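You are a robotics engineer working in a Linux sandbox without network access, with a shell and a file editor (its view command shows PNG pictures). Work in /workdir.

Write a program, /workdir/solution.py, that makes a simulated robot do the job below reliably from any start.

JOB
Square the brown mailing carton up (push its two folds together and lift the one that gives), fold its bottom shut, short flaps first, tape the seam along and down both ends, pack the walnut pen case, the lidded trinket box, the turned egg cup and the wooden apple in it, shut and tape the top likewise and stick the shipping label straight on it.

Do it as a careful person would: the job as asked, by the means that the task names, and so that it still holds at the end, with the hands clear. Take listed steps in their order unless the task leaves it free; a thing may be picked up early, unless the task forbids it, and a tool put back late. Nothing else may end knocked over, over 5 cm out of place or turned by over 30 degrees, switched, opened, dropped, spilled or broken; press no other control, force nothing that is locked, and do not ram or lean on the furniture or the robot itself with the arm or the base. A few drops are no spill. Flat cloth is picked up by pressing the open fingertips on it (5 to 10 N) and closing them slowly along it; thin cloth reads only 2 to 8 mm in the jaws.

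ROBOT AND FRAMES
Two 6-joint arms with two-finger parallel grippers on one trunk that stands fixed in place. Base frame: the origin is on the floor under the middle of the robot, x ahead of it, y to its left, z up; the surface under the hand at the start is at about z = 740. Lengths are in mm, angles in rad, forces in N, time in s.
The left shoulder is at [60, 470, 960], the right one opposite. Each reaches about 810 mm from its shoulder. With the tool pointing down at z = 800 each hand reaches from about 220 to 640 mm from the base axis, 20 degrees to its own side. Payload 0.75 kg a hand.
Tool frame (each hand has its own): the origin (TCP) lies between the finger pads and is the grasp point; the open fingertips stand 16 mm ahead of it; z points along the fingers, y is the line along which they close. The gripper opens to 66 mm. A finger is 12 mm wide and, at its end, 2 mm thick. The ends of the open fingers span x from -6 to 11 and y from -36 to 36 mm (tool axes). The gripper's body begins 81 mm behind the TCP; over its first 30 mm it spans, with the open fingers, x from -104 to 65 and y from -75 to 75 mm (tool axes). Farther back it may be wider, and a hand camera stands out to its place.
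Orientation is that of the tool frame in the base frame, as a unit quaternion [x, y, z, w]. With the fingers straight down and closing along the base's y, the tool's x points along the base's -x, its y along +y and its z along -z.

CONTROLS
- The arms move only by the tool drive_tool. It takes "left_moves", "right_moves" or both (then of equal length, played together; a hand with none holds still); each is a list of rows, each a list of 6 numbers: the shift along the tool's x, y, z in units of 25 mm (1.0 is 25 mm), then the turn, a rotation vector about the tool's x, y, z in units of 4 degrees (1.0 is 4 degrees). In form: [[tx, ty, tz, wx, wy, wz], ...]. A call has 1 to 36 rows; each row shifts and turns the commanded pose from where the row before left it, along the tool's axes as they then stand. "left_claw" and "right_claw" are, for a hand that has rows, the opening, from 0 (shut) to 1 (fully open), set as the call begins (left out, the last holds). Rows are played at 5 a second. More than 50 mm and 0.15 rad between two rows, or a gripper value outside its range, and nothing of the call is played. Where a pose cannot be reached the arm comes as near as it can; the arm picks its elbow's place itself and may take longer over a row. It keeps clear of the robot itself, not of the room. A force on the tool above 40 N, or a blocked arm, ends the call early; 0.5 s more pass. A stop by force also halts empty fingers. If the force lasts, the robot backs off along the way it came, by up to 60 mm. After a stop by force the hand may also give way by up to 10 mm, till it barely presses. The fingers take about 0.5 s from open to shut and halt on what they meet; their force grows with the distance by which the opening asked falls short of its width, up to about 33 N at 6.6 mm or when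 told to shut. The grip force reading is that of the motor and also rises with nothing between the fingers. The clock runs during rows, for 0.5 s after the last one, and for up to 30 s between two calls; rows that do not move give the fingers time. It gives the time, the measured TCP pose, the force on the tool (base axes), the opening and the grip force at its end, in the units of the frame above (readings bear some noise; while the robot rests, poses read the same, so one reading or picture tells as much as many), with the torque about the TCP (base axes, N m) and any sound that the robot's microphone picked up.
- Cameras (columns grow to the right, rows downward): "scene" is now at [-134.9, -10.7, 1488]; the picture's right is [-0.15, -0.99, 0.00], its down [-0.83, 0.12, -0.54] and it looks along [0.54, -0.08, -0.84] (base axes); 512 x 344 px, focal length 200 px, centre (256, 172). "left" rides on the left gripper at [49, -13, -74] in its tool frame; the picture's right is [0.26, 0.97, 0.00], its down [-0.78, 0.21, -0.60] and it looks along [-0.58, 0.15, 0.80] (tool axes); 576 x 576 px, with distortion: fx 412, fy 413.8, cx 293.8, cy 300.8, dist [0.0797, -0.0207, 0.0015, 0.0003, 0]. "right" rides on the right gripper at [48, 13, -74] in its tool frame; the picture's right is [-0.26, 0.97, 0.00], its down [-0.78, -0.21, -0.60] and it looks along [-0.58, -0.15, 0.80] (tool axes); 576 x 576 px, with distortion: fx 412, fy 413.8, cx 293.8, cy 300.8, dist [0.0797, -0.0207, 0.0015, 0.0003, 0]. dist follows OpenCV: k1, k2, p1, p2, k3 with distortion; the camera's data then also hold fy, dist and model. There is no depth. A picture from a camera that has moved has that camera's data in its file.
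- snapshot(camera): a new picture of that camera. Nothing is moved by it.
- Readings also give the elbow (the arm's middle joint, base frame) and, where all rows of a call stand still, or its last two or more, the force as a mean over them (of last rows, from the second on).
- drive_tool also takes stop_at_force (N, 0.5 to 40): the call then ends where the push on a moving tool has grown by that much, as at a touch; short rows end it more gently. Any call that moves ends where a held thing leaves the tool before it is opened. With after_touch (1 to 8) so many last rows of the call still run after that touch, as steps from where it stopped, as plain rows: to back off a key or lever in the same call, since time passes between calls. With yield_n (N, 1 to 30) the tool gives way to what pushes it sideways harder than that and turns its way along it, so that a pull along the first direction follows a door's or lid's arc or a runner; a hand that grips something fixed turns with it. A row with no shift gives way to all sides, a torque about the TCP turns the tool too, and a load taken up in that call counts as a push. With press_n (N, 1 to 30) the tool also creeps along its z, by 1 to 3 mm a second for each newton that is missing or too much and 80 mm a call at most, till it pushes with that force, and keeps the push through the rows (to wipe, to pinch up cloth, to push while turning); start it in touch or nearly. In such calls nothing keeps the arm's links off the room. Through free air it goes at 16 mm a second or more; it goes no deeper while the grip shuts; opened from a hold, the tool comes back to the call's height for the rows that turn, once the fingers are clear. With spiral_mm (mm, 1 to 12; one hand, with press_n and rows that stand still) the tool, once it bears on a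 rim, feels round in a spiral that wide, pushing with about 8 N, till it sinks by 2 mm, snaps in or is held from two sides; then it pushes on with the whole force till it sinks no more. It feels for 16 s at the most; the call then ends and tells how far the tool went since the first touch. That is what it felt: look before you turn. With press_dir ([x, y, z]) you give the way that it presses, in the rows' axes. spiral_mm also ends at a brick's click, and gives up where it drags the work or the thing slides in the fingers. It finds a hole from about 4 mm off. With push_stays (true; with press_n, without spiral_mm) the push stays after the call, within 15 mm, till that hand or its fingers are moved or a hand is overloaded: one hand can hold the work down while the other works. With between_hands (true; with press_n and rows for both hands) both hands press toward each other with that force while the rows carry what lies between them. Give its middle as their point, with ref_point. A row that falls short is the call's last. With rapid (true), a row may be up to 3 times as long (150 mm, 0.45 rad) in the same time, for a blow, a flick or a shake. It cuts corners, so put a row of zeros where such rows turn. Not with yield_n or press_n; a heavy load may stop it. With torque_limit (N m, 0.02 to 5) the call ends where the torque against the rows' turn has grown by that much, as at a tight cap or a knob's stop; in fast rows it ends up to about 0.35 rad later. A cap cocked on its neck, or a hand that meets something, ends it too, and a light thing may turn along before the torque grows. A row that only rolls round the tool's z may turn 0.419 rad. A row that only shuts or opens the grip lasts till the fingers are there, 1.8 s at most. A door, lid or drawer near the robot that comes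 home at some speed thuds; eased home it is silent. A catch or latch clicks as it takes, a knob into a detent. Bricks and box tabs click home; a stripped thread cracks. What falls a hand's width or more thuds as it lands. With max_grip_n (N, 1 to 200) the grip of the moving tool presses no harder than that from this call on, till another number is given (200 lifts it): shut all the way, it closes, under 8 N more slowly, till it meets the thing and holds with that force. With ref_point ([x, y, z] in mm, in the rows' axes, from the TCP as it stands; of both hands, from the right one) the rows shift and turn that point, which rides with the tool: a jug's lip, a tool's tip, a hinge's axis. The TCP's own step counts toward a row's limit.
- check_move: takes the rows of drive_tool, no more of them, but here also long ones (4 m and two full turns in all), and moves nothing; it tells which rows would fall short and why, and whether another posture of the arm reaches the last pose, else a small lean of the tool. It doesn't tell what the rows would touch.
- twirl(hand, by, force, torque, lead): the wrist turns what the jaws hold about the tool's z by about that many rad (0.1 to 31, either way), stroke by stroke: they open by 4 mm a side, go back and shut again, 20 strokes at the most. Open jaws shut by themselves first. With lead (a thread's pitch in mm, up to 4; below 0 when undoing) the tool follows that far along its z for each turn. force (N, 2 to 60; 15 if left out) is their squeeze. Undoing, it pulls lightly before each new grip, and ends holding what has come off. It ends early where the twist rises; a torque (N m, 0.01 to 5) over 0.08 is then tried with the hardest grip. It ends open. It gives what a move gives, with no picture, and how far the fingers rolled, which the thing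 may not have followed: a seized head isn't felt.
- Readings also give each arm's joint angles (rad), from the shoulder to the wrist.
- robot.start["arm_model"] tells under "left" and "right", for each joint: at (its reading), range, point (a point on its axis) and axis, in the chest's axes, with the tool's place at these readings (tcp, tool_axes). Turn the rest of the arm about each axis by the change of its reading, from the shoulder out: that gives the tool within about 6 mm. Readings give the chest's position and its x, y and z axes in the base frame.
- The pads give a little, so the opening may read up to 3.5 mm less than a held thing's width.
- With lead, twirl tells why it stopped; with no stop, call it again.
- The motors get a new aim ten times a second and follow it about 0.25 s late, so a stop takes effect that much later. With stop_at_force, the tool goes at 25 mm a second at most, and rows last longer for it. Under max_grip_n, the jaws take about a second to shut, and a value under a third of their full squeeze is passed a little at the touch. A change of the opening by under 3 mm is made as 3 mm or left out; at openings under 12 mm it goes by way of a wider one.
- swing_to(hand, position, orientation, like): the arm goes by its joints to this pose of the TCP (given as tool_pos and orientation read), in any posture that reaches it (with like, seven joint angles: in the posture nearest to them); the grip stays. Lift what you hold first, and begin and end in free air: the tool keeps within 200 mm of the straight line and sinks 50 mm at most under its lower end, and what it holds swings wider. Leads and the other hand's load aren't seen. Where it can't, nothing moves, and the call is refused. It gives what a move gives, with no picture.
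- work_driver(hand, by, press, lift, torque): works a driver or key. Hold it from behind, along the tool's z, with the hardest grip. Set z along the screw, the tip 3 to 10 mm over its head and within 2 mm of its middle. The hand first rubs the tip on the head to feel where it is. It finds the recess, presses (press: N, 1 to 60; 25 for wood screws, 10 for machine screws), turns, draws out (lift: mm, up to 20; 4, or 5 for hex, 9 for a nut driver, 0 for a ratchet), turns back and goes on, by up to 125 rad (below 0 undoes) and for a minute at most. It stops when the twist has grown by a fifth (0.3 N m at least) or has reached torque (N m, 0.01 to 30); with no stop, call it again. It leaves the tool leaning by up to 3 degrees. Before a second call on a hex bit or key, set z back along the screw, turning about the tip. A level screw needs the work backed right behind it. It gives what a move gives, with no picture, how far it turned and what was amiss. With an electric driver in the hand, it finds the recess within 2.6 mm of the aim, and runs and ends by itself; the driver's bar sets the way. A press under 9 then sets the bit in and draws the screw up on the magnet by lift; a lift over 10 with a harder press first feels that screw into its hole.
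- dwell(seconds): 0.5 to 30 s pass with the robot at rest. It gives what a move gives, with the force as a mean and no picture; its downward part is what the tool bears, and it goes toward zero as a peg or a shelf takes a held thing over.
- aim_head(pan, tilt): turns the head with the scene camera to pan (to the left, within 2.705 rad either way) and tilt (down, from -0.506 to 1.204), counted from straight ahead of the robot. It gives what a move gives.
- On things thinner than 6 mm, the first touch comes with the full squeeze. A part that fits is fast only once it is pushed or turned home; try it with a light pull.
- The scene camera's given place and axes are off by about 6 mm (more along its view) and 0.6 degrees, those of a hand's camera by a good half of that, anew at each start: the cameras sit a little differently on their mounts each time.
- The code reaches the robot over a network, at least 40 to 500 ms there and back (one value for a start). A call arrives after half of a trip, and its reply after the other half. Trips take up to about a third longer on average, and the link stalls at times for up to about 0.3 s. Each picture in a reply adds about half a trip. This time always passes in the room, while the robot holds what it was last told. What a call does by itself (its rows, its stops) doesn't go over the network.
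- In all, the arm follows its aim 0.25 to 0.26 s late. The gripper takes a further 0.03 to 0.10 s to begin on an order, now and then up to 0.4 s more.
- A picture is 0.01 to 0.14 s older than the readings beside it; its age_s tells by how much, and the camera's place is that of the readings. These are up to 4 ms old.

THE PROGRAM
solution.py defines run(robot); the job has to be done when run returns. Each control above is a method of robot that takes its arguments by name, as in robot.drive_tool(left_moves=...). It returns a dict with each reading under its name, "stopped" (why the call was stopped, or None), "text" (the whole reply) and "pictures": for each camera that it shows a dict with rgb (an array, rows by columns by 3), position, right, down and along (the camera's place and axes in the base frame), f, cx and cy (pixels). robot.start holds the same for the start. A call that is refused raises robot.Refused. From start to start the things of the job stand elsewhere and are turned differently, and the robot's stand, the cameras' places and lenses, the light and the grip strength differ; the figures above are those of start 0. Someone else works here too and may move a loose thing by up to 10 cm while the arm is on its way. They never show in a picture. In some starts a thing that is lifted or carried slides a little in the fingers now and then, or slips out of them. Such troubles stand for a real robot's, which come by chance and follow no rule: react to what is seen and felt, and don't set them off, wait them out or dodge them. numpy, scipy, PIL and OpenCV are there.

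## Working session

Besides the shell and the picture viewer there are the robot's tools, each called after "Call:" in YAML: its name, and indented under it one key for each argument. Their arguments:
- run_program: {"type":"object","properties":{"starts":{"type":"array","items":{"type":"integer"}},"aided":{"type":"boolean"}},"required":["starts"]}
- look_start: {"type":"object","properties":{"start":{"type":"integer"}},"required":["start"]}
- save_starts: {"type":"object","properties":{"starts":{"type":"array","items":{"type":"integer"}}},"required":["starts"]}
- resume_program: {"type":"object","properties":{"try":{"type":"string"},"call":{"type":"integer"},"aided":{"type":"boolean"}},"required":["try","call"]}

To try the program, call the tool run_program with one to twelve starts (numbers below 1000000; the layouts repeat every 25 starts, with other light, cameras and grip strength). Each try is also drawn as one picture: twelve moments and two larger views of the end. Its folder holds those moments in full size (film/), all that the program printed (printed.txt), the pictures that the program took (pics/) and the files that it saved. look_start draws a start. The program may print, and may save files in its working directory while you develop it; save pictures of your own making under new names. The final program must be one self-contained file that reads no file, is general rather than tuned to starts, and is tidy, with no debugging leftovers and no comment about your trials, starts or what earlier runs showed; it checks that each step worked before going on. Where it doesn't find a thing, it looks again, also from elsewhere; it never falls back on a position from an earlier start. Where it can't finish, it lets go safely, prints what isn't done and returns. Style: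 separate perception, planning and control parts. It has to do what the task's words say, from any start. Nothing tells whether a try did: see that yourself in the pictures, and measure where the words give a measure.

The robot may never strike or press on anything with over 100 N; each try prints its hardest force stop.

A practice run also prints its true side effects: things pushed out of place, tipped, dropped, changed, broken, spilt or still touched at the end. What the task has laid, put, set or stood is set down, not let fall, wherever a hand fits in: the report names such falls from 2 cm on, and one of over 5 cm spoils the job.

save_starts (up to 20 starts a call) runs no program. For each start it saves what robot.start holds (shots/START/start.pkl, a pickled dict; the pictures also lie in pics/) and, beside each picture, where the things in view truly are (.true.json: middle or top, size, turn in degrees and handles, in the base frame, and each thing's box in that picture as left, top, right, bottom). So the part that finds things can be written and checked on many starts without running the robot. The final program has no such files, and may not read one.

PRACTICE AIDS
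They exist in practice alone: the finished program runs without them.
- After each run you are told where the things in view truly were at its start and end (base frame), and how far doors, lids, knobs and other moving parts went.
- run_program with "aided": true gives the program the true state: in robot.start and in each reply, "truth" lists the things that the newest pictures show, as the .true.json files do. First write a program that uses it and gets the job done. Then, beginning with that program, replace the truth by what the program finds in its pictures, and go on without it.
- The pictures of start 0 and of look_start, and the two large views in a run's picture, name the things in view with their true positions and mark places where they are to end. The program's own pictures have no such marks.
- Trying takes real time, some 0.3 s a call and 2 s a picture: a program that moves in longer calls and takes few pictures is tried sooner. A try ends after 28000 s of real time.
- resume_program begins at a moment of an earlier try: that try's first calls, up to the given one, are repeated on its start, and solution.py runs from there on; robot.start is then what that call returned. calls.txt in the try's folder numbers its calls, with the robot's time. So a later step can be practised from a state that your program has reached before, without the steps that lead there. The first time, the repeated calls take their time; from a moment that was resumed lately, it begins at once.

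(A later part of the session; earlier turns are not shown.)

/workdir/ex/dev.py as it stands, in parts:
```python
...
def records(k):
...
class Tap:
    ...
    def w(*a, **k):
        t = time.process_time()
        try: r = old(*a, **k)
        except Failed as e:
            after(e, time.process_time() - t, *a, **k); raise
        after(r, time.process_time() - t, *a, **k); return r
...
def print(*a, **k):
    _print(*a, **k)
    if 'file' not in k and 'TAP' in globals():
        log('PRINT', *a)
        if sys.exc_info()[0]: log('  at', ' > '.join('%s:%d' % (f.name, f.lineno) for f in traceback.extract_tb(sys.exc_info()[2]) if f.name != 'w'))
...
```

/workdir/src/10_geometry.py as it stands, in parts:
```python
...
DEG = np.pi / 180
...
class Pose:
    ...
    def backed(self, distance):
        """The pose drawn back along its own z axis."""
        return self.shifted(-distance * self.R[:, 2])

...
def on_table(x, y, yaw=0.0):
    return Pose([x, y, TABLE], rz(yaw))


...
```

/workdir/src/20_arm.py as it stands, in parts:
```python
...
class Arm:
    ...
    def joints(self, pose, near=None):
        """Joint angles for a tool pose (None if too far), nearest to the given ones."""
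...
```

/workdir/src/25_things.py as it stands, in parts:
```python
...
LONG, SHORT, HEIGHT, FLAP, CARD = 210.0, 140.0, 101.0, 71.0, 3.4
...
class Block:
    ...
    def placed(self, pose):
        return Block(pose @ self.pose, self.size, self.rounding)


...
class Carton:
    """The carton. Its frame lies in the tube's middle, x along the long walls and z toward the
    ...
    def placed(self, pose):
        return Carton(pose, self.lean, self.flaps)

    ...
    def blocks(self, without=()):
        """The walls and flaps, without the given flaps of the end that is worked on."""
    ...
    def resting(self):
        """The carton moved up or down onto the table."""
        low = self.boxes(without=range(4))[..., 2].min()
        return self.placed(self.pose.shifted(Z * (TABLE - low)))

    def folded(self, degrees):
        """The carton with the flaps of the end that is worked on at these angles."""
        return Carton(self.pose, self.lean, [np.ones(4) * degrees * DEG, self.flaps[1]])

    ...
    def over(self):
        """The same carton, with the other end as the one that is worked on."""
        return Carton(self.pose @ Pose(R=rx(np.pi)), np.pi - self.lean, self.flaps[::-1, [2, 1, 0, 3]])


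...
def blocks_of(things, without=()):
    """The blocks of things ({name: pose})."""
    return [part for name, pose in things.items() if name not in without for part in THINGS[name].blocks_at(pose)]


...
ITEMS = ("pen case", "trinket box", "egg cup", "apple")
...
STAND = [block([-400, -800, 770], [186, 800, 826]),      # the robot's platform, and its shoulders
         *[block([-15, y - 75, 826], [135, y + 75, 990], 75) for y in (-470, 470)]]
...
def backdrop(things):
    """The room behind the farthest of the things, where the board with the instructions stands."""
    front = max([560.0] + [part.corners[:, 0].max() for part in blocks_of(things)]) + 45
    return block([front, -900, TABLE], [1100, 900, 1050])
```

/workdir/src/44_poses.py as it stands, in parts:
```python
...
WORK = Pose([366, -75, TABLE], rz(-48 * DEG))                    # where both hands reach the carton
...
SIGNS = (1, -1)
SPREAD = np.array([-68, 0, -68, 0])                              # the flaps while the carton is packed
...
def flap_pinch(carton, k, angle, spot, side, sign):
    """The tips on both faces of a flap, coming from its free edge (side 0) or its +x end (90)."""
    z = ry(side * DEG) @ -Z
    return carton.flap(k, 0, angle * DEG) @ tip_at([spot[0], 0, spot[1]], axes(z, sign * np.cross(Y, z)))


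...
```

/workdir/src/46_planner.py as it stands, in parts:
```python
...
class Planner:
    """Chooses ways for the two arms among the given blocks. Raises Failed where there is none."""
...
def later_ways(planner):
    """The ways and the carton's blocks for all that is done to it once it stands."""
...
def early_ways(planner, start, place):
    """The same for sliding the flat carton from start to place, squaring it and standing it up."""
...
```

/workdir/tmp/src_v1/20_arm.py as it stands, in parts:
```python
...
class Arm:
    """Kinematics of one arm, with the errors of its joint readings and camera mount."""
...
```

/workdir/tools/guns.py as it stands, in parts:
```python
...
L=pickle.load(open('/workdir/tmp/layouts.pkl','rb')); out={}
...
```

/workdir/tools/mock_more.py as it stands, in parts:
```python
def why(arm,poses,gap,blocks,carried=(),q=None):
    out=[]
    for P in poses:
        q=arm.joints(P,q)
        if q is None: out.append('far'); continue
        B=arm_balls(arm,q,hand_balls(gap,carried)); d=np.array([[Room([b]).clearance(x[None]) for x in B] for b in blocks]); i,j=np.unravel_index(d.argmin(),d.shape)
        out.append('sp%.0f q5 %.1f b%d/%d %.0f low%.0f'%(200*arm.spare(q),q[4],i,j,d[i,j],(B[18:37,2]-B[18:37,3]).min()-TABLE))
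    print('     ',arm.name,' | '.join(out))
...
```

```bash
cd /workdir && cat tools/mock.py tools/mock_more.py tools/why.py tools/mockall.sh tools/go.sh | head -220
```

```text
"""kinematic stand-in with perfect perception: mock.py [-v] layouts..  checks planning, rows and unplanned collisions"""
import sys,pickle,glob,time,traceback,os
exec(compile(''.join(open(f).read() for f in sorted(glob.glob('/workdir/src/*.py'))),'/workdir/solution.py','exec'))
np.set_printoptions(precision=1, suppress=True, linewidth=220)
V='-v' in sys.argv; L=pickle.load(open('/workdir/tmp/lay2.pkl','rb')); LAST=os.environ.get('LAST'); JIT=int(os.environ.get('JIT',0))
class Mock:
    class Refused(Exception): pass
    def __init__(s,lay):
        s.q=dict(lay['q']); s.gap={h:66. for h in HANDS}; s.A={h:Arm(h) for h in HANDS}; s.t=s.n=s.pics=0; s.start=s.rep(); s.cpu=time.process_time(); s.most=0
    def rep(s):
        r=dict(stopped=None,text='',time=s.t,heard='rip')
        for h in HANDS:
            P=s.A[h].tool(s.q[h]); r[h+'_tool_pos']=P.p; r[h+'_orientation']=Rotation.from_matrix(P.R).as_quat(); r[h+'_joint angles']=np.insert(s.q[h],2,0); r[h+'_finger_gap']=s.gap[h]; r[h+'_force']=[0,0,0]
        return r
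    def drive_tool(s,**a):
        n=set(); s.n+=1
        for h in HANDS:
            if h+'_moves' not in a: continue
            assert 1<=len(a[h+'_moves'])<=36; n.add(len(a[h+'_moves'])); hand=s.cell.body.hands[h]; s.q[h]=hand.goal.copy()
            if hand.point.any() and abs(hand.push[2]-2)<1e-6: s.q[h]+=hand.arm.torques(hand.q,hand.push*[1,1,0],hand.aim(hand.point))/JOINT_STIFFNESS
            if h+'_claw' in a:
                s.gap[h]=a[h+'_claw']*66
                if s.gap[h]==0:
                    f=sys._getframe(1); names=[]
                    while f: names.append(f.f_code.co_name); name=f.f_locals.get('name') if f.f_code.co_name=='grip_on' else locals().get('name'); f=f.f_back
                    if 'claw' in names: s.gap[h]=THINGS[name].width-1 if 'grip_on' in names else 0 if 'stick_label' in names else 3
            for r in a[h+'_moves']: assert np.linalg.norm(r[:3])<=2 and np.linalg.norm(r[3:])*4*DEG<=.15
        assert len(n)==1; s.t+=.2*n.pop()+.5
        return s.rep()
    def swing_to(s,hand,position,orientation,like): s.q[hand]=np.delete(like,2); s.t+=3; s.n+=1; return s.rep()
    def aim_head(s,**k): return s.rep()
    def dwell(s,**k): return s.rep()
def where():
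    f,out=sys._getframe(2),[]
    while f and len(out)<2:
        if f.f_code.co_name not in('follow','move','press','travel','go','alone','trace','<lambda>','<dictcomp>'): out.append('%s:%d'%(f.f_code.co_name,f.f_lineno))
        f=f.f_back
    return '<'.join(out)
_follow=Body.follow; SEEN=set()
def follow(b,paths,claws=None,*a,**k):
    cell=b.robot.cell; n=max(map(len,paths.values())); w=where()
    for i in range(0,n,2):
        B={h:arm_balls(h.arm,paths[h][min(i,len(paths[h])-1)] if h in paths else h.q,hand_balls((claws or {}).get(h,h.gap) or h.gap,h.carried)) for h in b.hands.values()}
        hits=[('arms',ball_gap(*B.values())+4)]
        for h in paths:
            hits+=[(h.name+' '+nm,Room(THINGS[nm].blocks_at(p)).clearance(B[h])+3) for nm,p in cell.things.items() if not(nm=='label' and 'stick' in w)]+[(h.name+' fixture',Room(cell.fixtures).clearance(B[h])+3),(h.name+' limit',100*(h.arm.spare(paths[h][min(i,len(paths[h])-1)])+.01))]
        for nm,c in hits:
            if c<0 and (nm,w) not in SEEN: SEEN.add((nm,w)); print('   HIT',nm,round(c),w)
    if b.right in paths and b.right.held and b.right.held[0]=='tape gun' and 'begin' in w+'begin'*('lay_gun' in w and sys._getframe(1).f_code.co_name=='travel'):
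        gz=max(abs(b.right.arm.tool(q).R[2,2]) for q in paths[b.right])
        if V or gz>.66: print('   gz %.2f'%gz,len(paths[b.right]),w)
    return _follow(b,paths,claws,*a,**k)
Body.follow=follow
def calibrate_(c):
    body=c.body; lay=body.robot.lay; flat=lay['F']
    body.follow({hand: joint_path(hand.arm, [hand.q, PARKED[name]]) for name, hand in body.hands.items()})
    if JIT:
        for h in body.hands.values(): h.arm.errors=np.clip(RNG.normal(size=12),-1.8,1.8)*ERROR_SPREAD
    c.carton,c.table=lying_carton(flat,FLAT_LEAN),lay['table']
def sight(c,name,view,anywhere=False):
    c.things.setdefault(name,c.body.robot.lay['T'][name]); return True
def track(c,*h,**k):
    c.body.robot.pics+=1+len(h)+len(c.parked()); return c.carton
Cell.calibrate,Cell.sight,Cell.track=calibrate_,sight,track
def view(e,h=None): e.body.robot.pics+=1
Cell.has_slid=lambda *a:False; Eyes.view=view; taped_share=lambda *a:1
if os.path.exists('/workdir/tools/mock_more.py'): exec(open('/workdir/tools/mock_more.py').read())
_mv=Planner.moving
def mv(p,*a,**k):
    t=time.process_time(); r=_mv(p,*a,**k)
    if V: print('   moving',r and [(w.arm.name, round(w.room), w.detail.p[:2].round().tolist(), round(np.arccos(-w[1].R[2, 2]) / DEG)) for w in r], '%.1fs' % (time.process_time()-t))
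    return r
Planner.moving=mv
_pw=plan_workplace
def plan_workplace(*a):
    t=time.process_time(); r=_pw(*a); print('   workplace',r[0].p[:2],'' if r[0] is not a[-1] else 'as is',round((r[0].yaw-a[-1].yaw)/DEG),r[3],'%.0fs'%(time.process_time()-t)); return r
for s in [int(a) for a in sys.argv[1:] if a[0]!='-'] or range(25):
    RNG=np.random.default_rng(s+100*JIT); lay=dict(L[s]); J=lambda v:on_table(*(np.array(v)+(JIT>0)*RNG.normal(size=3)*[2,2,.01]))
    lay['F']=J(lay['flat']); lay['T']={n:J(v) for n,v in lay['things'].items()}; m=Mock(lay); m.lay=lay; job=Job(m); m.cell=job.cell; SEEN.clear(); t0=time.process_time(); print('LAYOUT',s,flush=True)
    for what,step in job.steps():
        t=time.process_time()
        try: step()
        except Failed as e:
            print('  FAILED',what,':',e,'@',' > '.join('%s:%d'%(f.name,f.lineno) for f in traceback.extract_tb(sys.exc_info()[2])[1:]),flush=True); TILES.append(picture(job.cell)); cv2.putText(TILES[-1],'%d %s'%(s,what),(2,14),0,.5,(0,0,0),1); break
        if V: print('  ',what,'calls',m.n,'t%.0f cpu %.0f'%(m.t,time.process_time()-t),flush=True)
        if what==LAST: break
    else: print('  OK calls',m.n,'pics',m.pics,'t %.0f cpu %.0f'%(m.t,time.process_time()-t0),flush=True)
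if TILES:
    sys.path.append('/workdir/tools'); from mont import mont; mont(TILES[:12],'/workdir/tmp/m.png',3,1)
def why(arm,poses,gap,blocks,carried=(),q=None):
    out=[]
    for P in poses:
        q=arm.joints(P,q)
        if q is None: out.append('far'); continue
        B=arm_balls(arm,q,hand_balls(gap,carried)); d=np.array([[Room([b]).clearance(x[None]) for x in B] for b in blocks]); i,j=np.unravel_index(d.argmin(),d.shape)
        out.append('sp%.0f q5 %.1f b%d/%d %.0f low%.0f'%(200*arm.spare(q),q[4],i,j,d[i,j],(B[18:37,2]-B[18:37,3]).min()-TABLE))
    print('     ',arm.name,' | '.join(out))
if os.environ.get('WHY'):
    _way=Planner.way
    def way(p,what,arms,options,gap,parts=(),carried=(),**k):
        options=list(options)
        try: return _way(p,what,arms,options,gap,parts,carried,**k)
        except Failed:
            if os.environ['WHY'] in what and 'ways:' not in where():
                print('   WHY',what,len(options),[tuple(b.pose.p[:2].round().astype(int).tolist()) for b in p.blocks])
                for o in options[:int(os.environ.get('N',3))]:
                    for a in arms: why(a,o[1],gap,p.blocks+list(parts),carried)
            raise
    Planner.way=way
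def picture(cell,im=None,extra=()):
    S=.36
    def px(p): p=np.array(p,float)[...,:2]; return np.stack([(450-p[...,1])*S,(820-p[...,0])*S],-1).astype(np.int32)
    im=np.full((int(680*S),int(1280*S),3),255,np.uint8); cv2.polylines(im,[px(cell.table)],True,(255,150,100))
    for b in cell.carton.blocks()+cell.fixtures: cv2.polylines(im,[cv2.convexHull(px(b.corners))],True,(0,120,200))
    for n,P in cell.things.items():
        for b in THINGS[n].blocks_at(P): cv2.polylines(im,[cv2.convexHull(px(b.skin))],True,{'pen':(20,50,90),'tri':(200,0,160),'egg':(0,180,180),'app':(0,140,0),'lab':(0,0,0),'tap':(0,0,255)}[n[:3]],2)
    for y in (470,-470): cv2.circle(im,tuple(px([60,y]).tolist()),int(600*S),(220,220,220))
    im[-1]=0; im[:,-1]=0; return im
TILES=[]
def why(arm,poses,gap,blocks,carried=(),q=None):
    out=[]
    for P in poses:
        q=arm.joints(P,q)
        if q is None: out.append('far'); continue
        B=arm_balls(arm,q,hand_balls(gap,carried)); d=np.array([[Room([b]).clearance(x[None]) for x in B] for b in blocks]); i,j=np.unravel_index(d.argmin(),d.shape)
        out.append('q%s sp%.0f blk%d ball%d %.0f low%.0f'%(np.round(q,1),200*arm.spare(q),i,j,d[i,j],(B[18:,2]-B[18:,3]).min()-TABLE))
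    print('\n'.join(out))
#!/bin/sh
cd /workdir; export OMP_NUM_THREADS=1 OPENBLAS_NUM_THREADS=1; tools/build.sh
python3 tools/mock.py $(seq 0 2 24) > tmp/mock_a.txt 2>&1 & python3 tools/mock.py $(seq 1 2 23) > tmp/mock_b.txt 2>&1; wait
cat tmp/mock_a.txt tmp/mock_b.txt | grep -v 'as is 0 \[\]' | tr '\n' '~' | sed 's/~LAYOUT/\nL/g; s/~ */; /g; s/workplace//g; s/trinket box/tri/g; s/egg cup/egg/g; s/pen case/pen/g' | cut -c1-${1:-260}
#!/bin/sh
# tools/go.sh "python for DEV" : builds solution.py with the harness
cd /workdir; cat src/*.py ex/dev.py > solution.py; echo "DEV.update($1)" >> solution.py; [ -n "$2" ] && cat $2 >> solution.py; python3 -m py_compile solution.py
```

```bash
cd /workdir && time WHY=1 python tools/mock.py 4 2>&1 | tail -30 | cut -c1-220
```

```text
LAYOUT 4
  FAILED make room : there is no place to square the carton up @ make_room:2657 > plan_workplace:76 > plan_workplace:1606
real	1m13.681s
user	1m12.556s
sys	0m0.054s
```

```bash
cd /workdir && cat > tmp/t1.py <<'E'
import sys; sys.argv=['x','99'][:1]
src=open('/workdir/tools/mock.py').read().split('for s in [int')[0]; exec(src)
lay=dict(L[4]); l,r=Arm('left'),Arm('right')
T={n:on_table(*v) for n,v in lay['things'].items()}; F=on_table(*lay['flat'])
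p=Planner(l,r,STAND+[backdrop(T)]+blocks_of(T,ITEMS))
for f in (lambda:early_ways(p,F,F),lambda:later_ways(p)):
    try: print([round(w.room) for w in f()[0]])
    except Failed as e: print(e)
E
python tmp/t1.py
```

```text
[46, 13, 19]
there is no room or reach to raise the flaps
```

```bash
cd /workdir && cat >> tmp/t1.py <<'E'
open_down = Carton(WORK).resting()
c = open_down.folded(90).over().placed(WORK).resting().folded(SPREAD)
for arm,k in ((l,2),(r,0)):
  for sign, side in itertools.product(SIGNS, (30, 15, 45)):
    poses = [flap_pinch(c, k, angle, (50, FLAP - 24), side, sign) for angle in np.linspace(c.flaps[0, k] / DEG, 10, 5)]
    poses=[poses[0].backed(50)]+poses
    print(arm.name,sign,side,[np.round(arm.joints(P)[[2,4]],2).tolist() if arm.joints(P) is not None else None for P in poses])
E
python tmp/t1.py; grep -h "out of reach" runs/061_*/log.txt | cut -c1-200 | head
```

```text
[46, 13, 19]
there is no room or reach to raise the flaps
left 1 30 [[1.59, 1.25], [1.54, 1.18], [1.6, 0.92], [1.62, 0.68], [1.6, 0.58], [1.54, 0.69]]
left 1 15 [[1.19, 1.5], [1.22, 1.42], [1.29, 1.22], [1.31, 1.06], [1.29, 1.02], [1.21, 1.1]]
left 1 45 [[1.9, 1.1], [1.79, 1.03], [1.84, 0.73], [1.86, 0.41], [1.84, 0.14], [1.79, 0.35]]
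left -1 30 [[1.55, 1.26], [1.5, 1.18], [1.56, 0.93], [1.58, 0.7], [1.56, 0.6], [1.5, 0.71]]
left -1 15 [[1.14, 1.51], [1.16, 1.42], [1.24, 1.23], [1.26, 1.08], [1.24, 1.04], [1.16, 1.12]]
left -1 45 [[1.87, 1.1], [1.76, 1.03], [1.81, 0.73], [1.83, 0.41], [1.81, 0.17], [1.76, 0.36]]
right 1 30 [[2.69, 1.15], [2.6, 1.12], [2.45, 0.73], [2.2, 0.75], [1.88, 1.04], [1.52, 1.42]]
right 1 15 [[2.86, 1.05], [2.71, 1.05], [2.54, 0.4], [2.24, 0.48], [1.89, 0.93], [1.49, 1.39]]
right 1 45 [[2.46, 1.28], [2.42, 1.23], [2.32, 1.04], [2.11, 1.04], [1.84, 1.22], [1.54, 1.48]]
right -1 30 [[2.72, 1.15], [2.62, 1.12], [2.47, 0.72], [2.21, 0.74], [1.88, 1.04], [1.51, 1.42]]
right -1 15 [[2.87, 1.05], [2.72, 1.05], [2.54, 0.38], [2.25, 0.47], [1.89, 0.93], [1.49, 1.39]]
right -1 45 [[2.49, 1.28], [2.45, 1.23], [2.34, 1.03], [2.12, 1.04], [1.85, 1.22], [1.53, 1.49]]
86 TEXT right hand out of reach, approached as far as the arm can: row 20 (row 20: the arm would meet the robot's body; short by 3.0 mm and 0.035 rad)
87 TEXT right hand out of reach, approached as far as the arm can: row 1 (row 1: the arm would meet the robot's body; short by 13.0 mm and 0.017 rad)
88 TEXT right hand out of reach, approached as far as the arm can: row 1 (row 1: the arm would meet the robot's body; short by 15.0 mm and 0.035 rad)
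89 TEXT right hand out of reach, approached as far as the arm can: row 1 (row 1: the arm would meet the robot's body; short by 11.0 mm and 0.035 rad)
90 TEXT right hand out of reach, approached as far as the arm can: row 1 (row 1: the arm would meet the robot's body; short by 5.0 mm and 0.017 rad)
92 TEXT right hand out of reach, approached as far as the arm can: row 2 (row 2: the arm would meet the robot's body; short by 3.0 mm and 0.0 rad)
32 TEXT right hand out of reach, approached as far as the arm can: row 16 (row 16: the arm would meet the robot's body; short by 8.0 mm and 0.105 rad)
33 TEXT right hand out of reach, approached as far as the arm can: row 1 (row 1: the arm would meet the robot's body; short by 11.0 mm and 0.105 rad)
37 TEXT right hand out of reach, approached as far as the arm can: row 10 (row 10: joint 6 at its end (1 is at the shoulder); short by 3.0 mm and 0.017 rad)
39 TEXT right hand out of reach, approached as far as the arm can: row 26 (row 26: joint 6 at its end (1 is at the shoulder); short by 7.0 mm and 0.052 rad)
```

```bash
cd /workdir && cat > tmp/t1.py <<'E'
import sys; sys.argv=['x','99'][:1]
src=open('/workdir/tools/mock.py').read().split('for s in [int')[0]; exec(src)
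l,r=Arm('left'),Arm('right')
open_down = Carton(WORK).resting()
c = open_down.folded(90).over().placed(WORK).resting().folded(SPREAD)
for arm,k in ((r,0),):
  for sign, side in itertools.product(SIGNS, (30, 45)):
    poses = [flap_pinch(c, k, angle, (50, FLAP - 24), side, sign) for angle in np.linspace(c.flaps[0, k] / DEG, 10, 4)]
    poses=[poses[0].backed(50)]+poses
    why(arm,poses,26,STAND+c.blocks(without=[k]))
    print([np.round(arm.joints(P),2).tolist() for P in poses[:2]])
E
python tmp/t1.py; grep -n "out of reach" runs/061_start5/log.txt runs/061_start7/log.txt | cut -c1-100 | head -4; grep -l "out of reach" runs/*/log.txt runs/*/printed.txt
```

```text
      right sp-3 q5 1.1 b0/23 50 low92 | sp16 q5 1.1 b3/9 47 low75 | sp60 q5 0.7 b6/5 33 low139 | sp138 q5 0.9 b6/5 13 low191 | sp117 q5 1.4 b6/5 3 low198
[[0.2, 0.23, 2.69, 1.97, 1.15, -1.16], [0.39, 0.34, 2.6, 2.18, 1.12, -1.19]]
      right sp43 q5 1.3 b6/0 75 low80 | sp51 q5 1.2 b3/9 46 low67 | sp85 q5 1.0 b6/5 20 low122 | sp148 q5 1.1 b6/5 -1 low156 | sp119 q5 1.5 b6/5 -12 low159
[[0.1, 0.38, 2.46, 1.59, 1.28, -0.98], [0.28, 0.44, 2.42, 1.78, 1.23, -1.01]]
      right sp-7 q5 1.1 b0/22 39 low95 | sp12 q5 1.1 b0/22 44 low78 | sp8 q5 0.7 b6/13 36 low145 | sp137 q5 0.9 b6/13 19 low187 | sp116 q5 1.4 b6/15 10 low191
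[[0.22, 0.21, 2.72, 2.0, 1.15, 1.97], [0.42, 0.33, 2.62, 2.2, 1.12, 1.94]]
      right sp38 q5 1.3 b0/22 71 low85 | sp46 q5 1.2 b3/0 46 low71 | sp16 q5 1.0 b6/15 25 low131 | sp109 q5 1.1 b6/15 5 low161 | sp118 q5 1.5 b6/15 -6 low164
[[0.1, 0.36, 2.49, 1.6, 1.28, 2.15], [0.29, 0.43, 2.45, 1.79, 1.23, 2.12]]
runs/061_start5/log.txt:111:86 TEXT right hand out of reach, approached as far as the arm can: row 2
runs/061_start5/log.txt:113:87 TEXT right hand out of reach, approached as far as the arm can: row 1
runs/061_start5/log.txt:115:88 TEXT right hand out of reach, approached as far as the arm can: row 1
runs/061_start5/log.txt:117:89 TEXT right hand out of reach, approached as far as the arm can: row 1
runs/061_start5/log.txt
runs/061_start7/log.txt
```

```bash
cd /workdir && cat tools/rp.py | head -50; cat > tmp/t2.py <<'E'
exec(open('/workdir/tools/rp.py').read())
for run,calls in (('61_5',range(85,93)),('61_7',range(31,40))):
    R=records(run)
    for n in calls:
        rep=R[n][2]
        if isinstance(rep,dict) and 'right_joint angles' in rep: print(run,n,np.round(rep['right_joint angles'],2).tolist(),rep['right_tool_pos'],[l[60:150] for l in rep['text'].split('\n') if 'reach' in l])
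print(R[0][2]['arm_model']['right'] if 'arm_model' in R[0][2] else '')
E
python tmp/t2.py | cut -c1-900
```

```text
"""offline replay: exec this, then replay(run, call[, frm]) -> JOB, VIEWS{n: view}, STATE{n: (things, carton)}. old=True uses the run's own code"""
import glob,os,sys,copy
os.makedirs('/workdir/tmp/rp',exist_ok=True); os.chdir('/workdir/tmp/rp'); sys.path.append('/workdir/tools'); from mont import mont
SRC=os.environ.get('OLD')
exec(compile(open(glob.glob('/workdir/runs/%03d_*/solution.py'%int(SRC.split('_')[0]))[0]).read().split('\nDEV.update')[0] if SRC else ''.join(open(f).read() for f in sorted(glob.glob('/workdir/src/*.py'))+['/workdir/ex/dev.py']),'/workdir/solution.py','exec'))
VIEWS,STATE={},{}
def _v(r,t,e,*a): VIEWS[TAP.n]=r; STATE[TAP.n]=(dict(JOB.cell.things),copy.deepcopy(JOB.cell.carton),dict(TAP.T)) if 'JOB' in globals() else None
wrap_(Eyes,'view',_v)
class Dead:
    class Refused(Exception): pass
    def __getattr__(s,k): raise Ended
def replay(src,call,frm=None):
    DEV.update(src=src,call=call,frm=call if frm is None else frm); run(Dead())
def draw(view,solids=(),col=(0,255,0),im=None,hidden=True,crop=None,z=None):
    z=z or (1 if view.hand else 3)
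    if im is None:
        im=(255*(view.rgb[...,::-1]/255.)**.7).astype(np.uint8).copy()
        if hidden: im[view.hidden>0,2]=np.minimum(im[view.hidden>0,2].astype(int)+40,255)
        im=cv2.resize(im,None,fx=z,fy=z,interpolation=cv2.INTER_CUBIC)
    for s in solids:
        if np.min((s-view.pose.p)@view.pose.R[:,2])>20: cv2.polylines(im,[cv2.convexHull((((view.project(thickened(s))+.5)*z-.5)*8).astype(np.int32))],True,col,1,cv2.LINE_AA,3)
    return im
def around(im,view,p,r,z=None):
    z=z or (1 if view.hand else 3); u,v=(view.project(p)*z).astype(int); im=cv2.copyMakeBorder(im,r,r,r,r,0); return im[v:v+2*r,u:u+2*r]
def out(ims,cols=3,scale=1): mont(ims,'/workdir/tmp/m.png',cols,scale)
61_5 85 [0.14, 0.25, 0.0, 1.94, 0.07, 0.95, 1.01] [432.3, -405.3, 864.6] []
61_5 86 [-0.29, -0.17, 0.0, 2.68, 0.08, 0.62, 2.82] [243.0, -514.1, 824.5] ["ow 20 (row 20: the arm would meet the robot's body; short by 3.0 mm and 0.035 rad)"]
61_5 87 [-0.29, -0.17, 0.0, 2.68, 0.08, 0.62, 2.82] [242.7, -514.0, 824.5] ["ow 1 (row 1: the arm would meet the robot's body; short by 13.0 mm and 0.017 rad)"]
61_5 88 [-0.29, -0.17, 0.0, 2.68, 0.08, 0.62, 2.82] [242.6, -514.0, 824.5] ["ow 1 (row 1: the arm would meet the robot's body; short by 15.0 mm and 0.035 rad)"]
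61_5 89 [-0.29, -0.17, 0.0, 2.68, 0.08, 0.62, 2.82] [242.5, -514.0, 824.5] ["ow 1 (row 1: the arm would meet the robot's body; short by 11.0 mm and 0.035 rad)"]
61_5 90 [-0.29, -0.17, 0.0, 2.68, 0.08, 0.62, 2.82] [242.4, -514.1, 824.5] ["ow 1 (row 1: the arm would meet the robot's body; short by 5.0 mm and 0.017 rad)"]
61_5 91 [-0.3, -0.17, 0.0, 2.68, 0.08, 0.62, 2.81] [242.1, -516.5, 824.5] []
61_5 92 [-0.3, -0.17, 0.0, 2.68, 0.08, 0.62, 2.81] [242.1, -516.5, 824.5] ["ow 2 (row 2: the arm would meet the robot's body; short by 3.0 mm and 0.0 rad)"]
61_7 32 [0.78, -0.52, 0.0, 2.72, -0.56, 1.27, -0.53] [201.6, -473.9, 908.2] ["ow 16 (row 16: the arm would meet the robot's body; short by 8.0 mm and 0.105 rad)"]
61_7 33 [0.78, -0.51, 0.0, 2.71, -0.56, 1.27, -0.52] [201.2, -472.6, 908.3] ["ow 1 (row 1: the arm would meet the robot's body; short by 11.0 mm and 0.105 rad)"]
61_7 35 [0.52, -0.28, 0.0, 2.35, -0.32, 1.56, -0.59] [221.4, -450.6, 954.3] []
61_7 37 [-0.6, -0.25, 0.0, 2.7, 0.77, 0.53, -3.03] [287.5, -541.1, 855.3] ['ow 10 (row 10: joint 6 at its end (1 is at the shoulder); short by 3.0 mm and 0.017 rad)']
61_7 39 [1.13, -0.07, 0.0, 1.57, -0.44, 1.81, -3.01] [264.3, -231.0, 1107.2] ['ow 26 (row 26: joint 6 at its end (1 is at the shoulder); short by 7.0 mm and 0.052 rad)']
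{'at': [0.45274, -0.05934, 0.0, 1.60064, -0.00244, 1.61164, 0.45082], 'range': [[-3.05433, 3.05433], [-1.81514, 1.22173], [0.0, 0.0], [0.03491, 3.10669], [-3.05433, 3.05433], [-1.8326, 2.19911], [-3.05433, 3.05433]], 'point': [[60.0, -470.0, -48.1], [60.0, -470.0, 0.0], [60.0, -470.0, 0.0], [97.4, -451.8, 303.0], [277.2, -364.3, 308.9], [367.1, -320.6, 311.9], [366.2, -321.4, 207.1]], 'axis': [[0.0, 0.0, 1.0], [-0.4374, 0.8993, 0.0], [0.0, 0.0, 0.0], [-0.4374, 0.8993, 0.0], [0.8989, 0.4372, 0.0296], [-0.4373, 0.8993, -0.0025], [-0.009, -0.0072, -0.9999]], 'slides': [False, False, False, False, False, False, False], 'tcp': [365.4, -322.1, 112.1], 'tool_axes': [[-1.0, -0.0011, 0.0083], [-0.0011, 1.0, -0.0072], [-0.0082, -0.0072, -0.9999]]}
```

```bash
cd /workdir && cat src/30_camera.py src/34_finding.py
```

```text
# ======================================================================================
# Perception: cameras and outlines
# ======================================================================================


class View:
    """A picture with the pose of its camera (x right, y down, z along the view). gains balance
    the camera's colours; hidden marks the pixels that aren't to be trusted."""

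    def __init__(self, picture, hand=None, motor=None, gains=1.0):
        self.rgb = np.asarray(picture["rgb"])
        self.hand, self.motor = hand, motor
        u, _, v = np.linalg.svd(np.column_stack([picture[k] for k in ("right", "down", "along")]))
        self.pose = Pose(picture["position"], u @ v)
        self.focal = np.array([picture["f"], picture.get("fy", picture["f"])], float)
        self.centre = np.array([picture["cx"], picture["cy"]]) - 0.5
        self.dist = np.array(picture.get("dist", np.zeros(5)), float)
        self.size = np.array(self.rgb.shape[1::-1])
        self.hidden = np.zeros(self.rgb.shape[:2], np.uint8)
        self.balance(gains)

    def balance(self, gains):
        self.smooth = cv2.GaussianBlur((self.rgb * gains).astype(np.float32), (0, 0), 0.7)
        red, green, blue = cv2.split(self.smooth)
        total = red + green + blue + 20
        self.warmth, self.greenness = (red - blue) / total, (green - (red + blue) / 2) / total
        self.brightness = total / 395

    def likeness(self, colour):
        """An image that is positive where the picture has that colour."""
        warm, green, bright = self.warmth, self.greenness, self.brightness
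        return {"card": lambda: (warm - 0.075) / 0.1,
                "table": lambda: -(warm + 0.02) / 0.04,
                "red": lambda: np.minimum((-green - 0.07) / 0.08, (warm - 0.14) / 0.1),
                "tape": lambda: np.minimum((warm - 0.2) / 0.08, (green + 0.3) / 0.1),
                "purple": lambda: np.minimum((-green - 0.04) / 0.04, (0.2 - warm) / 0.06),
                "orange": lambda: np.minimum((warm - 0.15) / 0.1, (green + 0.08) / 0.04),
                "walnut": lambda: np.minimum((warm - 0.03) / 0.08, (green + 0.05) / 0.03),
                "pale": lambda: np.minimum.reduce([(warm - 0.035) / 0.05, (0.2 - warm) / 0.05,
                                                   (green + 0.02) / 0.03, (bright - 0.6) / 0.2]),
                "white": lambda: np.minimum((bright - 1.15) / 0.5, (0.1 - warm) / 0.05)}[colour]()

    def hide(self, balls):
        """Marks what balls (x, y, z, radius) cover as hidden."""
        local = (balls[:, :3] - self.pose.p) @ self.pose.R
        distance = np.linalg.norm(local, axis=1)
        ahead = local[:, 2] > 0.35 * distance
        radii = self.focal[0] * balls[ahead, 3] * distance[ahead] / local[ahead, 2] ** 2 + 2
        for pixel, radius in zip(self.project(balls[ahead, :3]), radii):
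            cv2.circle(self.hidden, tuple(np.round(pixel).astype(int).tolist()), int(radius), 1, -1)

    def hide_fingers(self, tool, gap):
        """Marks the fingers of the hand that carries the camera as hidden."""
        for side in (-1, 1):
            pixels = self.project(tool((FINGER + Y * gap / 2) * [1, side, 1]))
            self.hidden |= filled(self.hidden.shape, [pixels])

    def project(self, points, pose=None):
        pose = pose or self.pose
        local = (np.asarray(points, float) - pose.p) @ pose.R
        xy = np.clip(local[..., :2] / np.maximum(local[..., 2:], 1.0), -3, 3)
        x, y = xy[..., 0], xy[..., 1]
        k1, k2, p1, p2, _ = self.dist
        r = np.minimum(x * x + y * y, 2.0)
        gain = 1 + k1 * r + k2 * r * r
        bent = np.stack([x * gain + 2 * p1 * x * y + p2 * (r + 2 * x * x),
                         y * gain + p1 * (r + 2 * y * y) + 2 * p2 * x * y], axis=-1)
        return bent * self.focal + self.centre

    def rays(self, pixels):
        pixels = np.asarray(pixels, float)
        flat = ((pixels - self.centre) / self.focal).reshape(-1, 1, 2)
        xy = cv2.undistortPoints(flat, np.eye(3), self.dist).reshape(pixels.shape)
        return np.concatenate([xy, np.ones_like(xy[..., :1])], axis=-1) @ self.pose.R.T

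    def at_height(self, pixels, z):
        rays = self.rays(pixels)
        return self.pose.p + rays * ((z - self.pose.p[2]) / rays[..., 2:])

    def holds(self, pixels, margin=0):
        return np.all((pixels >= margin) & (pixels <= self.size - 1 - margin), axis=-1)

    def sample(self, image, pixels):
        pixels = np.asarray(pixels, np.float32)
        grid = pixels.reshape(-1, 1, 2) if pixels.ndim == 2 else pixels
        values = cv2.remap(image, grid, None, cv2.INTER_LINEAR, borderMode=cv2.BORDER_REPLICATE)
        return values[:, 0] if pixels.ndim == 2 else values

    def covered(self, solids):
        """The mask of the pixels that convex solids (arrays of points) cover."""
        ahead = [points[self.ahead(points)] for points in solids]
        return filled(self.hidden.shape, [self.project(points) for points in ahead if len(points)])

    def ahead(self, points):
        """The indices of a solid's points that lie before the camera; of a box, all or none."""
        indices = np.flatnonzero((points - self.pose.p) @ self.pose.R[:, 2] > 20)
        return indices[:len(indices) * (len(indices) >= 8)]

    def from_above(self, image, z, low, high, cell):
        """The image as it lies on the plane at height z, rows along x, and where it is seen."""
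        x, y = np.meshgrid(np.arange(low[0], high[0], cell), np.arange(low[1], high[1], cell),
                           indexing="ij")
        points = np.stack([x, y, np.full_like(x, z)], axis=-1)
        pixels = self.project(points)
        seen = self.holds(pixels) & ((points - self.pose.p) @ self.pose.R[:, 2] > 20)
        return self.sample(image, pixels), seen & (self.sample(self.hidden, pixels) == 0)


def filled(shape, point_sets):
    """A mask with the convex hull of each set of pixels filled."""
    mask = np.zeros(shape, np.uint8)
    for pixels in point_sets:
        cv2.fillConvexPoly(mask, cv2.convexHull(np.round(pixels * 8).astype(np.int32)), 1, shift=3)
    return mask


class Outline:
    """Points on the common outline of convex solids in one view, and where the picture has
    them. Points that are hidden, or that lie in the mask avoid, are left out."""

    def __init__(self, view, solids, avoid=0):
        self.view, corners, rows, middles = view, np.concatenate(solids), [], []
        step, first = 2.5 if view.hand is None else 7.0, 0
        for points in solids:
            ahead = view.ahead(points)
            if len(ahead):
                local = (points[ahead] - view.pose.p) @ view.pose.R
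                flat = (local[:, :2] / local[:, 2:] * view.focal).astype(np.float32)
                hull = cv2.convexHull(flat, returnPoints=False).ravel()
                lengths = np.linalg.norm(flat[hull] - flat[np.roll(hull, 1)], axis=1)
                counts = np.minimum(np.diff(np.round(np.r_[0, np.cumsum(lengths)] / step)), 60).astype(int)
                for i, j, count in zip(ahead[hull], ahead[np.roll(hull, 1)], counts):
                    rows += [(first + i, first + j, (n + 0.5) / count) for n in range(count)]
                    middles += [points.mean(axis=0)] * count
            first += len(points)
        self.rows = np.array(rows).reshape(-1, 3)
        self.pixels = self.normals = np.zeros((0, 2))
        if rows:
            points = self.points(solids)
            self.pixels = view.project(points)
            ahead = points + 0.01 * np.subtract(*corners[self.rows[:, :2].astype(int).T])
            normals = (view.project(ahead) - self.pixels)[:, ::-1] * [1, -1]
            normals *= np.sign(np.sum((self.pixels - view.project(middles)) * normals, axis=1))[:, None]
            self.normals = normals / (np.linalg.norm(normals, axis=1)[:, None] + 1e-9)
            taken = view.covered([thickened(points) for points in solids]) | view.hidden | avoid
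            free = view.holds(self.pixels, 4)
            for distance in (1.7, 0.6 * step + 1, step + 1):
                free &= view.sample(taken, np.round(self.pixels + distance * self.normals)) == 0
            self.keep(free)
        self.expected = len(self.rows)

    def keep(self, chosen):
        self.rows, self.pixels = self.rows[chosen], self.pixels[chosen]
        self.normals = self.normals[chosen]

    def points(self, solids):
        corners, share = np.concatenate(solids), self.rows[:, 2:]
        first, second = self.rows[:, :2].astype(int).T
        return corners[first] * (1 - share) + corners[second] * share

    def snap(self, image, reach, inside=0.0, outside=0.0):
        """Moves each point to the image's step within reach; drops those that have none."""
        if len(self.rows):
            self.pixels, found = find_steps(self.view, image, self.pixels, self.normals, reach,
                                            inside, outside)
            self.keep(found)
        return self

    def misses(self, solids, camera=None):
        gap = self.view.project(self.points(solids), camera) - self.pixels
        return np.sum(gap * self.normals, axis=1)


def thickened(points):
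    """A box's corners with more points along its edges, which the lens bends."""
    if len(points) != 8:
        return points
    first, second = points[np.array(BOX_EDGES).T]
    return np.concatenate([first + (second - first) * share for share in np.linspace(0, 1, 4)])


def find_steps(view, image, pixels, normals, reach, inside, outside):
    """Along each normal, the steepest fall from above inside to below outside."""
    pace = 0.25 if view.hand is None else 0.5
    steps = np.arange(-reach - 8 * pace, reach + 8.01 * pace, pace)
    values = view.sample(image, pixels[:, None] + steps[None, :, None] * normals[:, None])
    fall = values[:, 6:-10] - values[:, 10:-6]
    score = np.where((values[:, :-16] > inside) & (values[:, 16:] < outside), fall, 0)
    best, each = score.argmax(axis=1), np.arange(len(pixels))
    found = (score[each, best] > 0.15) & (best > 0) & (best < fall.shape[1] - 1)
    best = np.clip(best, 1, fall.shape[1] - 2)
    before, at, after = (fall[each, best + k] for k in (-1, 0, 1))
    fine = np.clip(0.5 * (before - after) / np.minimum(before - 2 * at + after, -1e-6), -1, 1)
    return pixels + normals * (steps[8:-8][best] + pace * fine)[:, None], found


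def robust_fit(misses, start, spread, scale, centre=None, rounds=4):
    """Gauss-Newton fit that discounts misses beyond scale, with a prior of the given spread."""
    x, spread = np.array(start, float), np.asarray(spread, float)
    centre = x.copy() if centre is None else centre
    for _ in range(rounds):
        r = misses(x)
        J = np.column_stack([(misses(x + 1e-3 * step) - r) * 1e3 for step in np.diag(spread)])
        weight = 1 / (1 + (r / scale) ** 2)
        information = J.T @ (J * weight[:, None]) + np.eye(len(x)) * 4
        x -= spread * np.linalg.solve(information, J.T @ (r * weight) + 4 * (x - centre) / spread)
    return x, 2 * spread * np.sqrt(np.diag(np.linalg.inv(information)))


# ======================================================================================
# Perception: finding things
# ======================================================================================

WORK_AREA = np.array([[120.0, -850.0], [760.0, 520.0]])


def placed_looks(looks, pose):
    return {colour: [pose(points) for points in solids] for colour, solids in looks.items()}


def mean_under(image, mask):
    """The image's mean under the mask, for each place of that."""
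    return cv2.matchTemplate(image, np.float32(mask / max(mask.sum(), 1)), cv2.TM_CCORR)


def search(view, looks, guess, yaws, area, avoid, least_seen=0.6):
    """Yields, best first, the poses at which looks match the picture, and how well (up to 1). They
    differ from guess by a shift within area and a turn about the vertical by one of yaws. What
    is hidden doesn't count against a pose, as long as the share least_seen is in view."""
    points = guess(np.concatenate(sum(looks.values(), [])))
    z, extent = points[:, 2].mean(), np.linalg.norm(points - guess.p, axis=1).max()
    cell = np.clip(extent / 30, 2.0, 5.0)
    half = int((1.5 * extent + 20) / cell)
    low, high = np.array(area[0]) - half * cell, np.array(area[1]) + half * cell
    blocked, seen = view.from_above(avoid, z, low, high, cell)
    seen = np.float32(seen & (blocked == 0))
    layers = {colour: seen * view.from_above(np.clip(2 * view.likeness(colour), -1, 1), z, low, high, cell)[0]
              for colour in looks}
    rim, matches = np.ones((2 * int(9 / cell) + 1,) * 2, np.uint8), []
    for yaw in yaws:
        match = 0
        for colour, solids in placed_looks(looks, Pose(guess.p, rz(yaw) @ guess.R)).items():
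            rays = [points - view.pose.p for points in solids]
            shadows = [view.pose.p + ray * (z - view.pose.p[2]) / np.minimum(ray[:, 2:], -1) for ray in rays]
            inside = filled((2 * half + 1,) * 2, [(s - guess.p)[:, 1::-1] / cell + half for s in shadows])
            around = cv2.dilate(inside, rim, iterations=2) - cv2.dilate(inside, np.ones((3, 3)))
            within, without = (mean_under(layers[colour], mask)
                               / np.maximum(mean_under(seen, mask), least_seen) ** 0.7 for mask in (inside, around))
            match += np.minimum((within - without) / 2, np.minimum(within, -without) + 0.25) / len(looks)
        matches.append(match)
    best, turns = np.max(matches, axis=0), np.argmax(matches, axis=0)
    while best.max() > -1:
        peak = np.unravel_index(best.argmax(), best.shape)
        yield Pose([*(area[0] + cell * np.array(peak)), guess.p[2]], rz(yaws[turns[peak]]) @ guess.R), best[peak]
        cv2.circle(best, (int(peak[1]), int(peak[0])), int(extent / cell), -1.0, -1)


def fit_outlines(views, model, start, spread, slack, others=()):
    """Fits the numbers x, of which model(x) gives looks, to the views. slack (mm) is how far
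    the first guess may be off; others are solids whose neighbourhood is left out. Returns x,
    its uncertainty, and the share of the expected outline that was found in place."""
    start, avoid = np.r_[start, 0.0], [view.covered(others) for view in views]
    images, x = [{colour: view.likeness(colour) for colour in model(start[:-1])} for view in views], start
    for reach in (slack, slack / 2, slack / 4, 0):
        looks, outlines = model(x[:-1]), []
        middle = np.concatenate(sum(looks.values(), [])).mean(axis=0)
        for view, image, mask in zip(views, images, avoid):
            pixels = reach * view.focal[0] / np.linalg.norm(middle - view.pose.p) + (4 if view.hand else 2)
            noise = max(pixels / 4, 1.5 if view.hand else 0.5)
            outlines += [(Outline(view, solids, mask).snap(image[colour], pixels), colour, noise)
                         for colour, solids in looks.items()]

        def misses(x):    # the last number is how much the head's blur shrinks an outline
            looks = model(x[:-1])
            return np.concatenate([(o.misses(looks[colour]) - x[-1] * (o.view.hand is None)) / noise
                                   for o, colour, noise in outlines])

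        x, error = robust_fit(misses, x, [*spread, 1.0], 1.0, start, rounds=3)
    expected = sum(outline.expected for outline, _, _ in outlines)
    return x[:-1], error[:-1], np.sum(np.abs(misses(x)) < 2) / max(expected, 8)


def near(pose, distance):
    return pose.p[:2] + [[-distance], [distance]]


def find_on_table(view, looks, symmetry, guess=None, others=(), facing=0.0):
    """The pose of something that stands on the table, or None. It is sought near guess, if
    that is given, else all over the table, turned by at most a right angle from facing."""

    def fitted(pose):
        x, error, found = fit_outlines([view], lambda x: placed_looks(looks, on_table(*x)), [*pose.p[:2], pose.yaw],
                                       [15, 15, 0.15 if symmetry else 1e-6], 8, others)
        return (on_table(*x), found) if found > 0.3 and max(error[:2]) < 5 else (pose, 0.0)

    step, avoid, finds = 6 * DEG * bool(symmetry), view.covered(others), [(0.0, None)]
    if guess is None:
        guess, area, steps, least_seen = on_table(450, -150, facing), WORK_AREA, np.arange(-15, 15), 0.8
    else:
        unmoved, found = fitted(guess)
        if found > 0.6:
            return unmoved
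        area, steps, least_seen = near(guess, 130), np.arange(-8, 9), 0.4
    for rough, match in itertools.islice(search(view, looks, guess, np.unique(steps * step), area, avoid, least_seen), 6):
        if match > 0.2:
            pose, match = next(search(view, looks, rough, np.unique(np.arange(-2, 3) * step / 2), near(rough, 20),
                                      avoid, least_seen), (rough, 0))
            pose, found = fitted(pose)
            finds.append((match + found / 2, pose))
    merit, pose = max(finds, key=lambda find: find[0])
    return pose if merit > (1.05 if area is WORK_AREA else 0.8) else None


def fit_held(views, looks, tool, held, others=()):
    """The pose on the tool of a thing that may have slid or turned between the fingers, or None."""

    def changed(x):
        return held.turned(x[2] * Y, FINGERTIP * Z).shifted([x[0], 0, x[1]])

    fits = [fit_outlines(views, lambda x: placed_looks(looks, tool @ changed(x)), [0, slid, turned * DEG],
                         [6, 12, 0.25], 6, others) for slid in (0, 12) for turned in range(-72, 33, 8)]
    x, error, found = max(fits, key=lambda fit: fit[2])
    return changed(x) if found > 0.42 and max(error[:2]) < 3 else None


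def fit_carton(views, carton, others=(), loose=(), slack=16.0):
    """The carton as the views show it, near the given one, or None. Of its flaps, the loose
    ones may stand at other angles, and so may its walls as long as neither end is shut."""

    def changed(x):
        flaps = carton.flaps.copy()
        flaps[0, list(loose)] = x[4:]
        return Carton(Pose([*x[:2], carton.pose.p[2]], rz(x[2]) @ carton.pose.R), x[3], flaps).resting()

    start = np.r_[carton.pose.p[:2], 0, carton.lean, carton.flaps[0, list(loose)]]
    shears = carton.lean > 2 * FLAT_LEAN and carton.flaps[:, 0].max() < 80 * DEG
    spread = [slack, slack, 0.15, 0.008 * slack if shears else 1e-6] + [0.3] * len(loose)

    def fit(start):
        return fit_outlines(views, lambda x: {"card": list(changed(x).boxes())}, start, spread, slack, others)

    best = fit(start)
    for k in range(4, len(start)):
        other = max((fit(np.r_[best[0][:k], angle * DEG, best[0][k + 1:]]) for angle in (0, -22, -44, -66, -88)),
                    key=lambda each: each[2])
        best = other if other[2] > best[2] + 0.025 else best
    x, error, found = best
    return changed(x) if found > 0.55 and max(error[:2]) < 4 else None


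def find_carton(view, carton, others=()):
    """The carton, shaped and resting like the given one but up to a hand's length from it."""
    looks = {"card": list(carton.placed(Pose()).boxes())}
    pose, match = next(search(view, looks, carton.pose, np.arange(-8, 9) * 5 * DEG, near(carton.pose, 150),
                              view.covered(others)), (None, 0))
    return carton.placed(pose) if match > 0.4 else None


def find_table(view):
    """The corners (x, y) of the blue table top."""
    low, cell = np.array([100.0, -1000.0]), 8.0
    layer, seen = view.from_above(view.likeness("table"), TABLE, low, [900, 700], cell)
    blue = cv2.morphologyEx(((layer > 0) & seen).astype(np.uint8), cv2.MORPH_OPEN, np.ones((3, 3)))
    count, labels, stats, _ = cv2.connectedComponentsWithStats(blue)
    large = [k for k in range(1, count) if stats[k, cv2.CC_STAT_AREA] > 0.15 * stats[1:, cv2.CC_STAT_AREA].max()]
    if not large:
        raise Failed("the table isn't to be seen")
    return cv2.boxPoints(cv2.minAreaRect((low + cell * np.argwhere(np.isin(labels, large))).astype(np.float32)))


def taped_share(view, carton, points):
    """The share of those points on the carton's seam that the view shows to be more orange than
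    the card on both sides, or None if it shows too few of them."""
    pixels = view.project(carton.pose(np.array(points)[:, None] + np.outer([-9, 9, -46, 46], Y)))
    seen = np.all(view.holds(pixels) & (view.sample(view.hidden, pixels) == 0), axis=1)
    warmth = view.sample(view.warmth, pixels)[seen]
    if seen.mean() < 0.5:
        return None
    return np.mean(warmth[:, :2].min(axis=1) > warmth[:, 2:].mean(axis=1) + 0.03)
```

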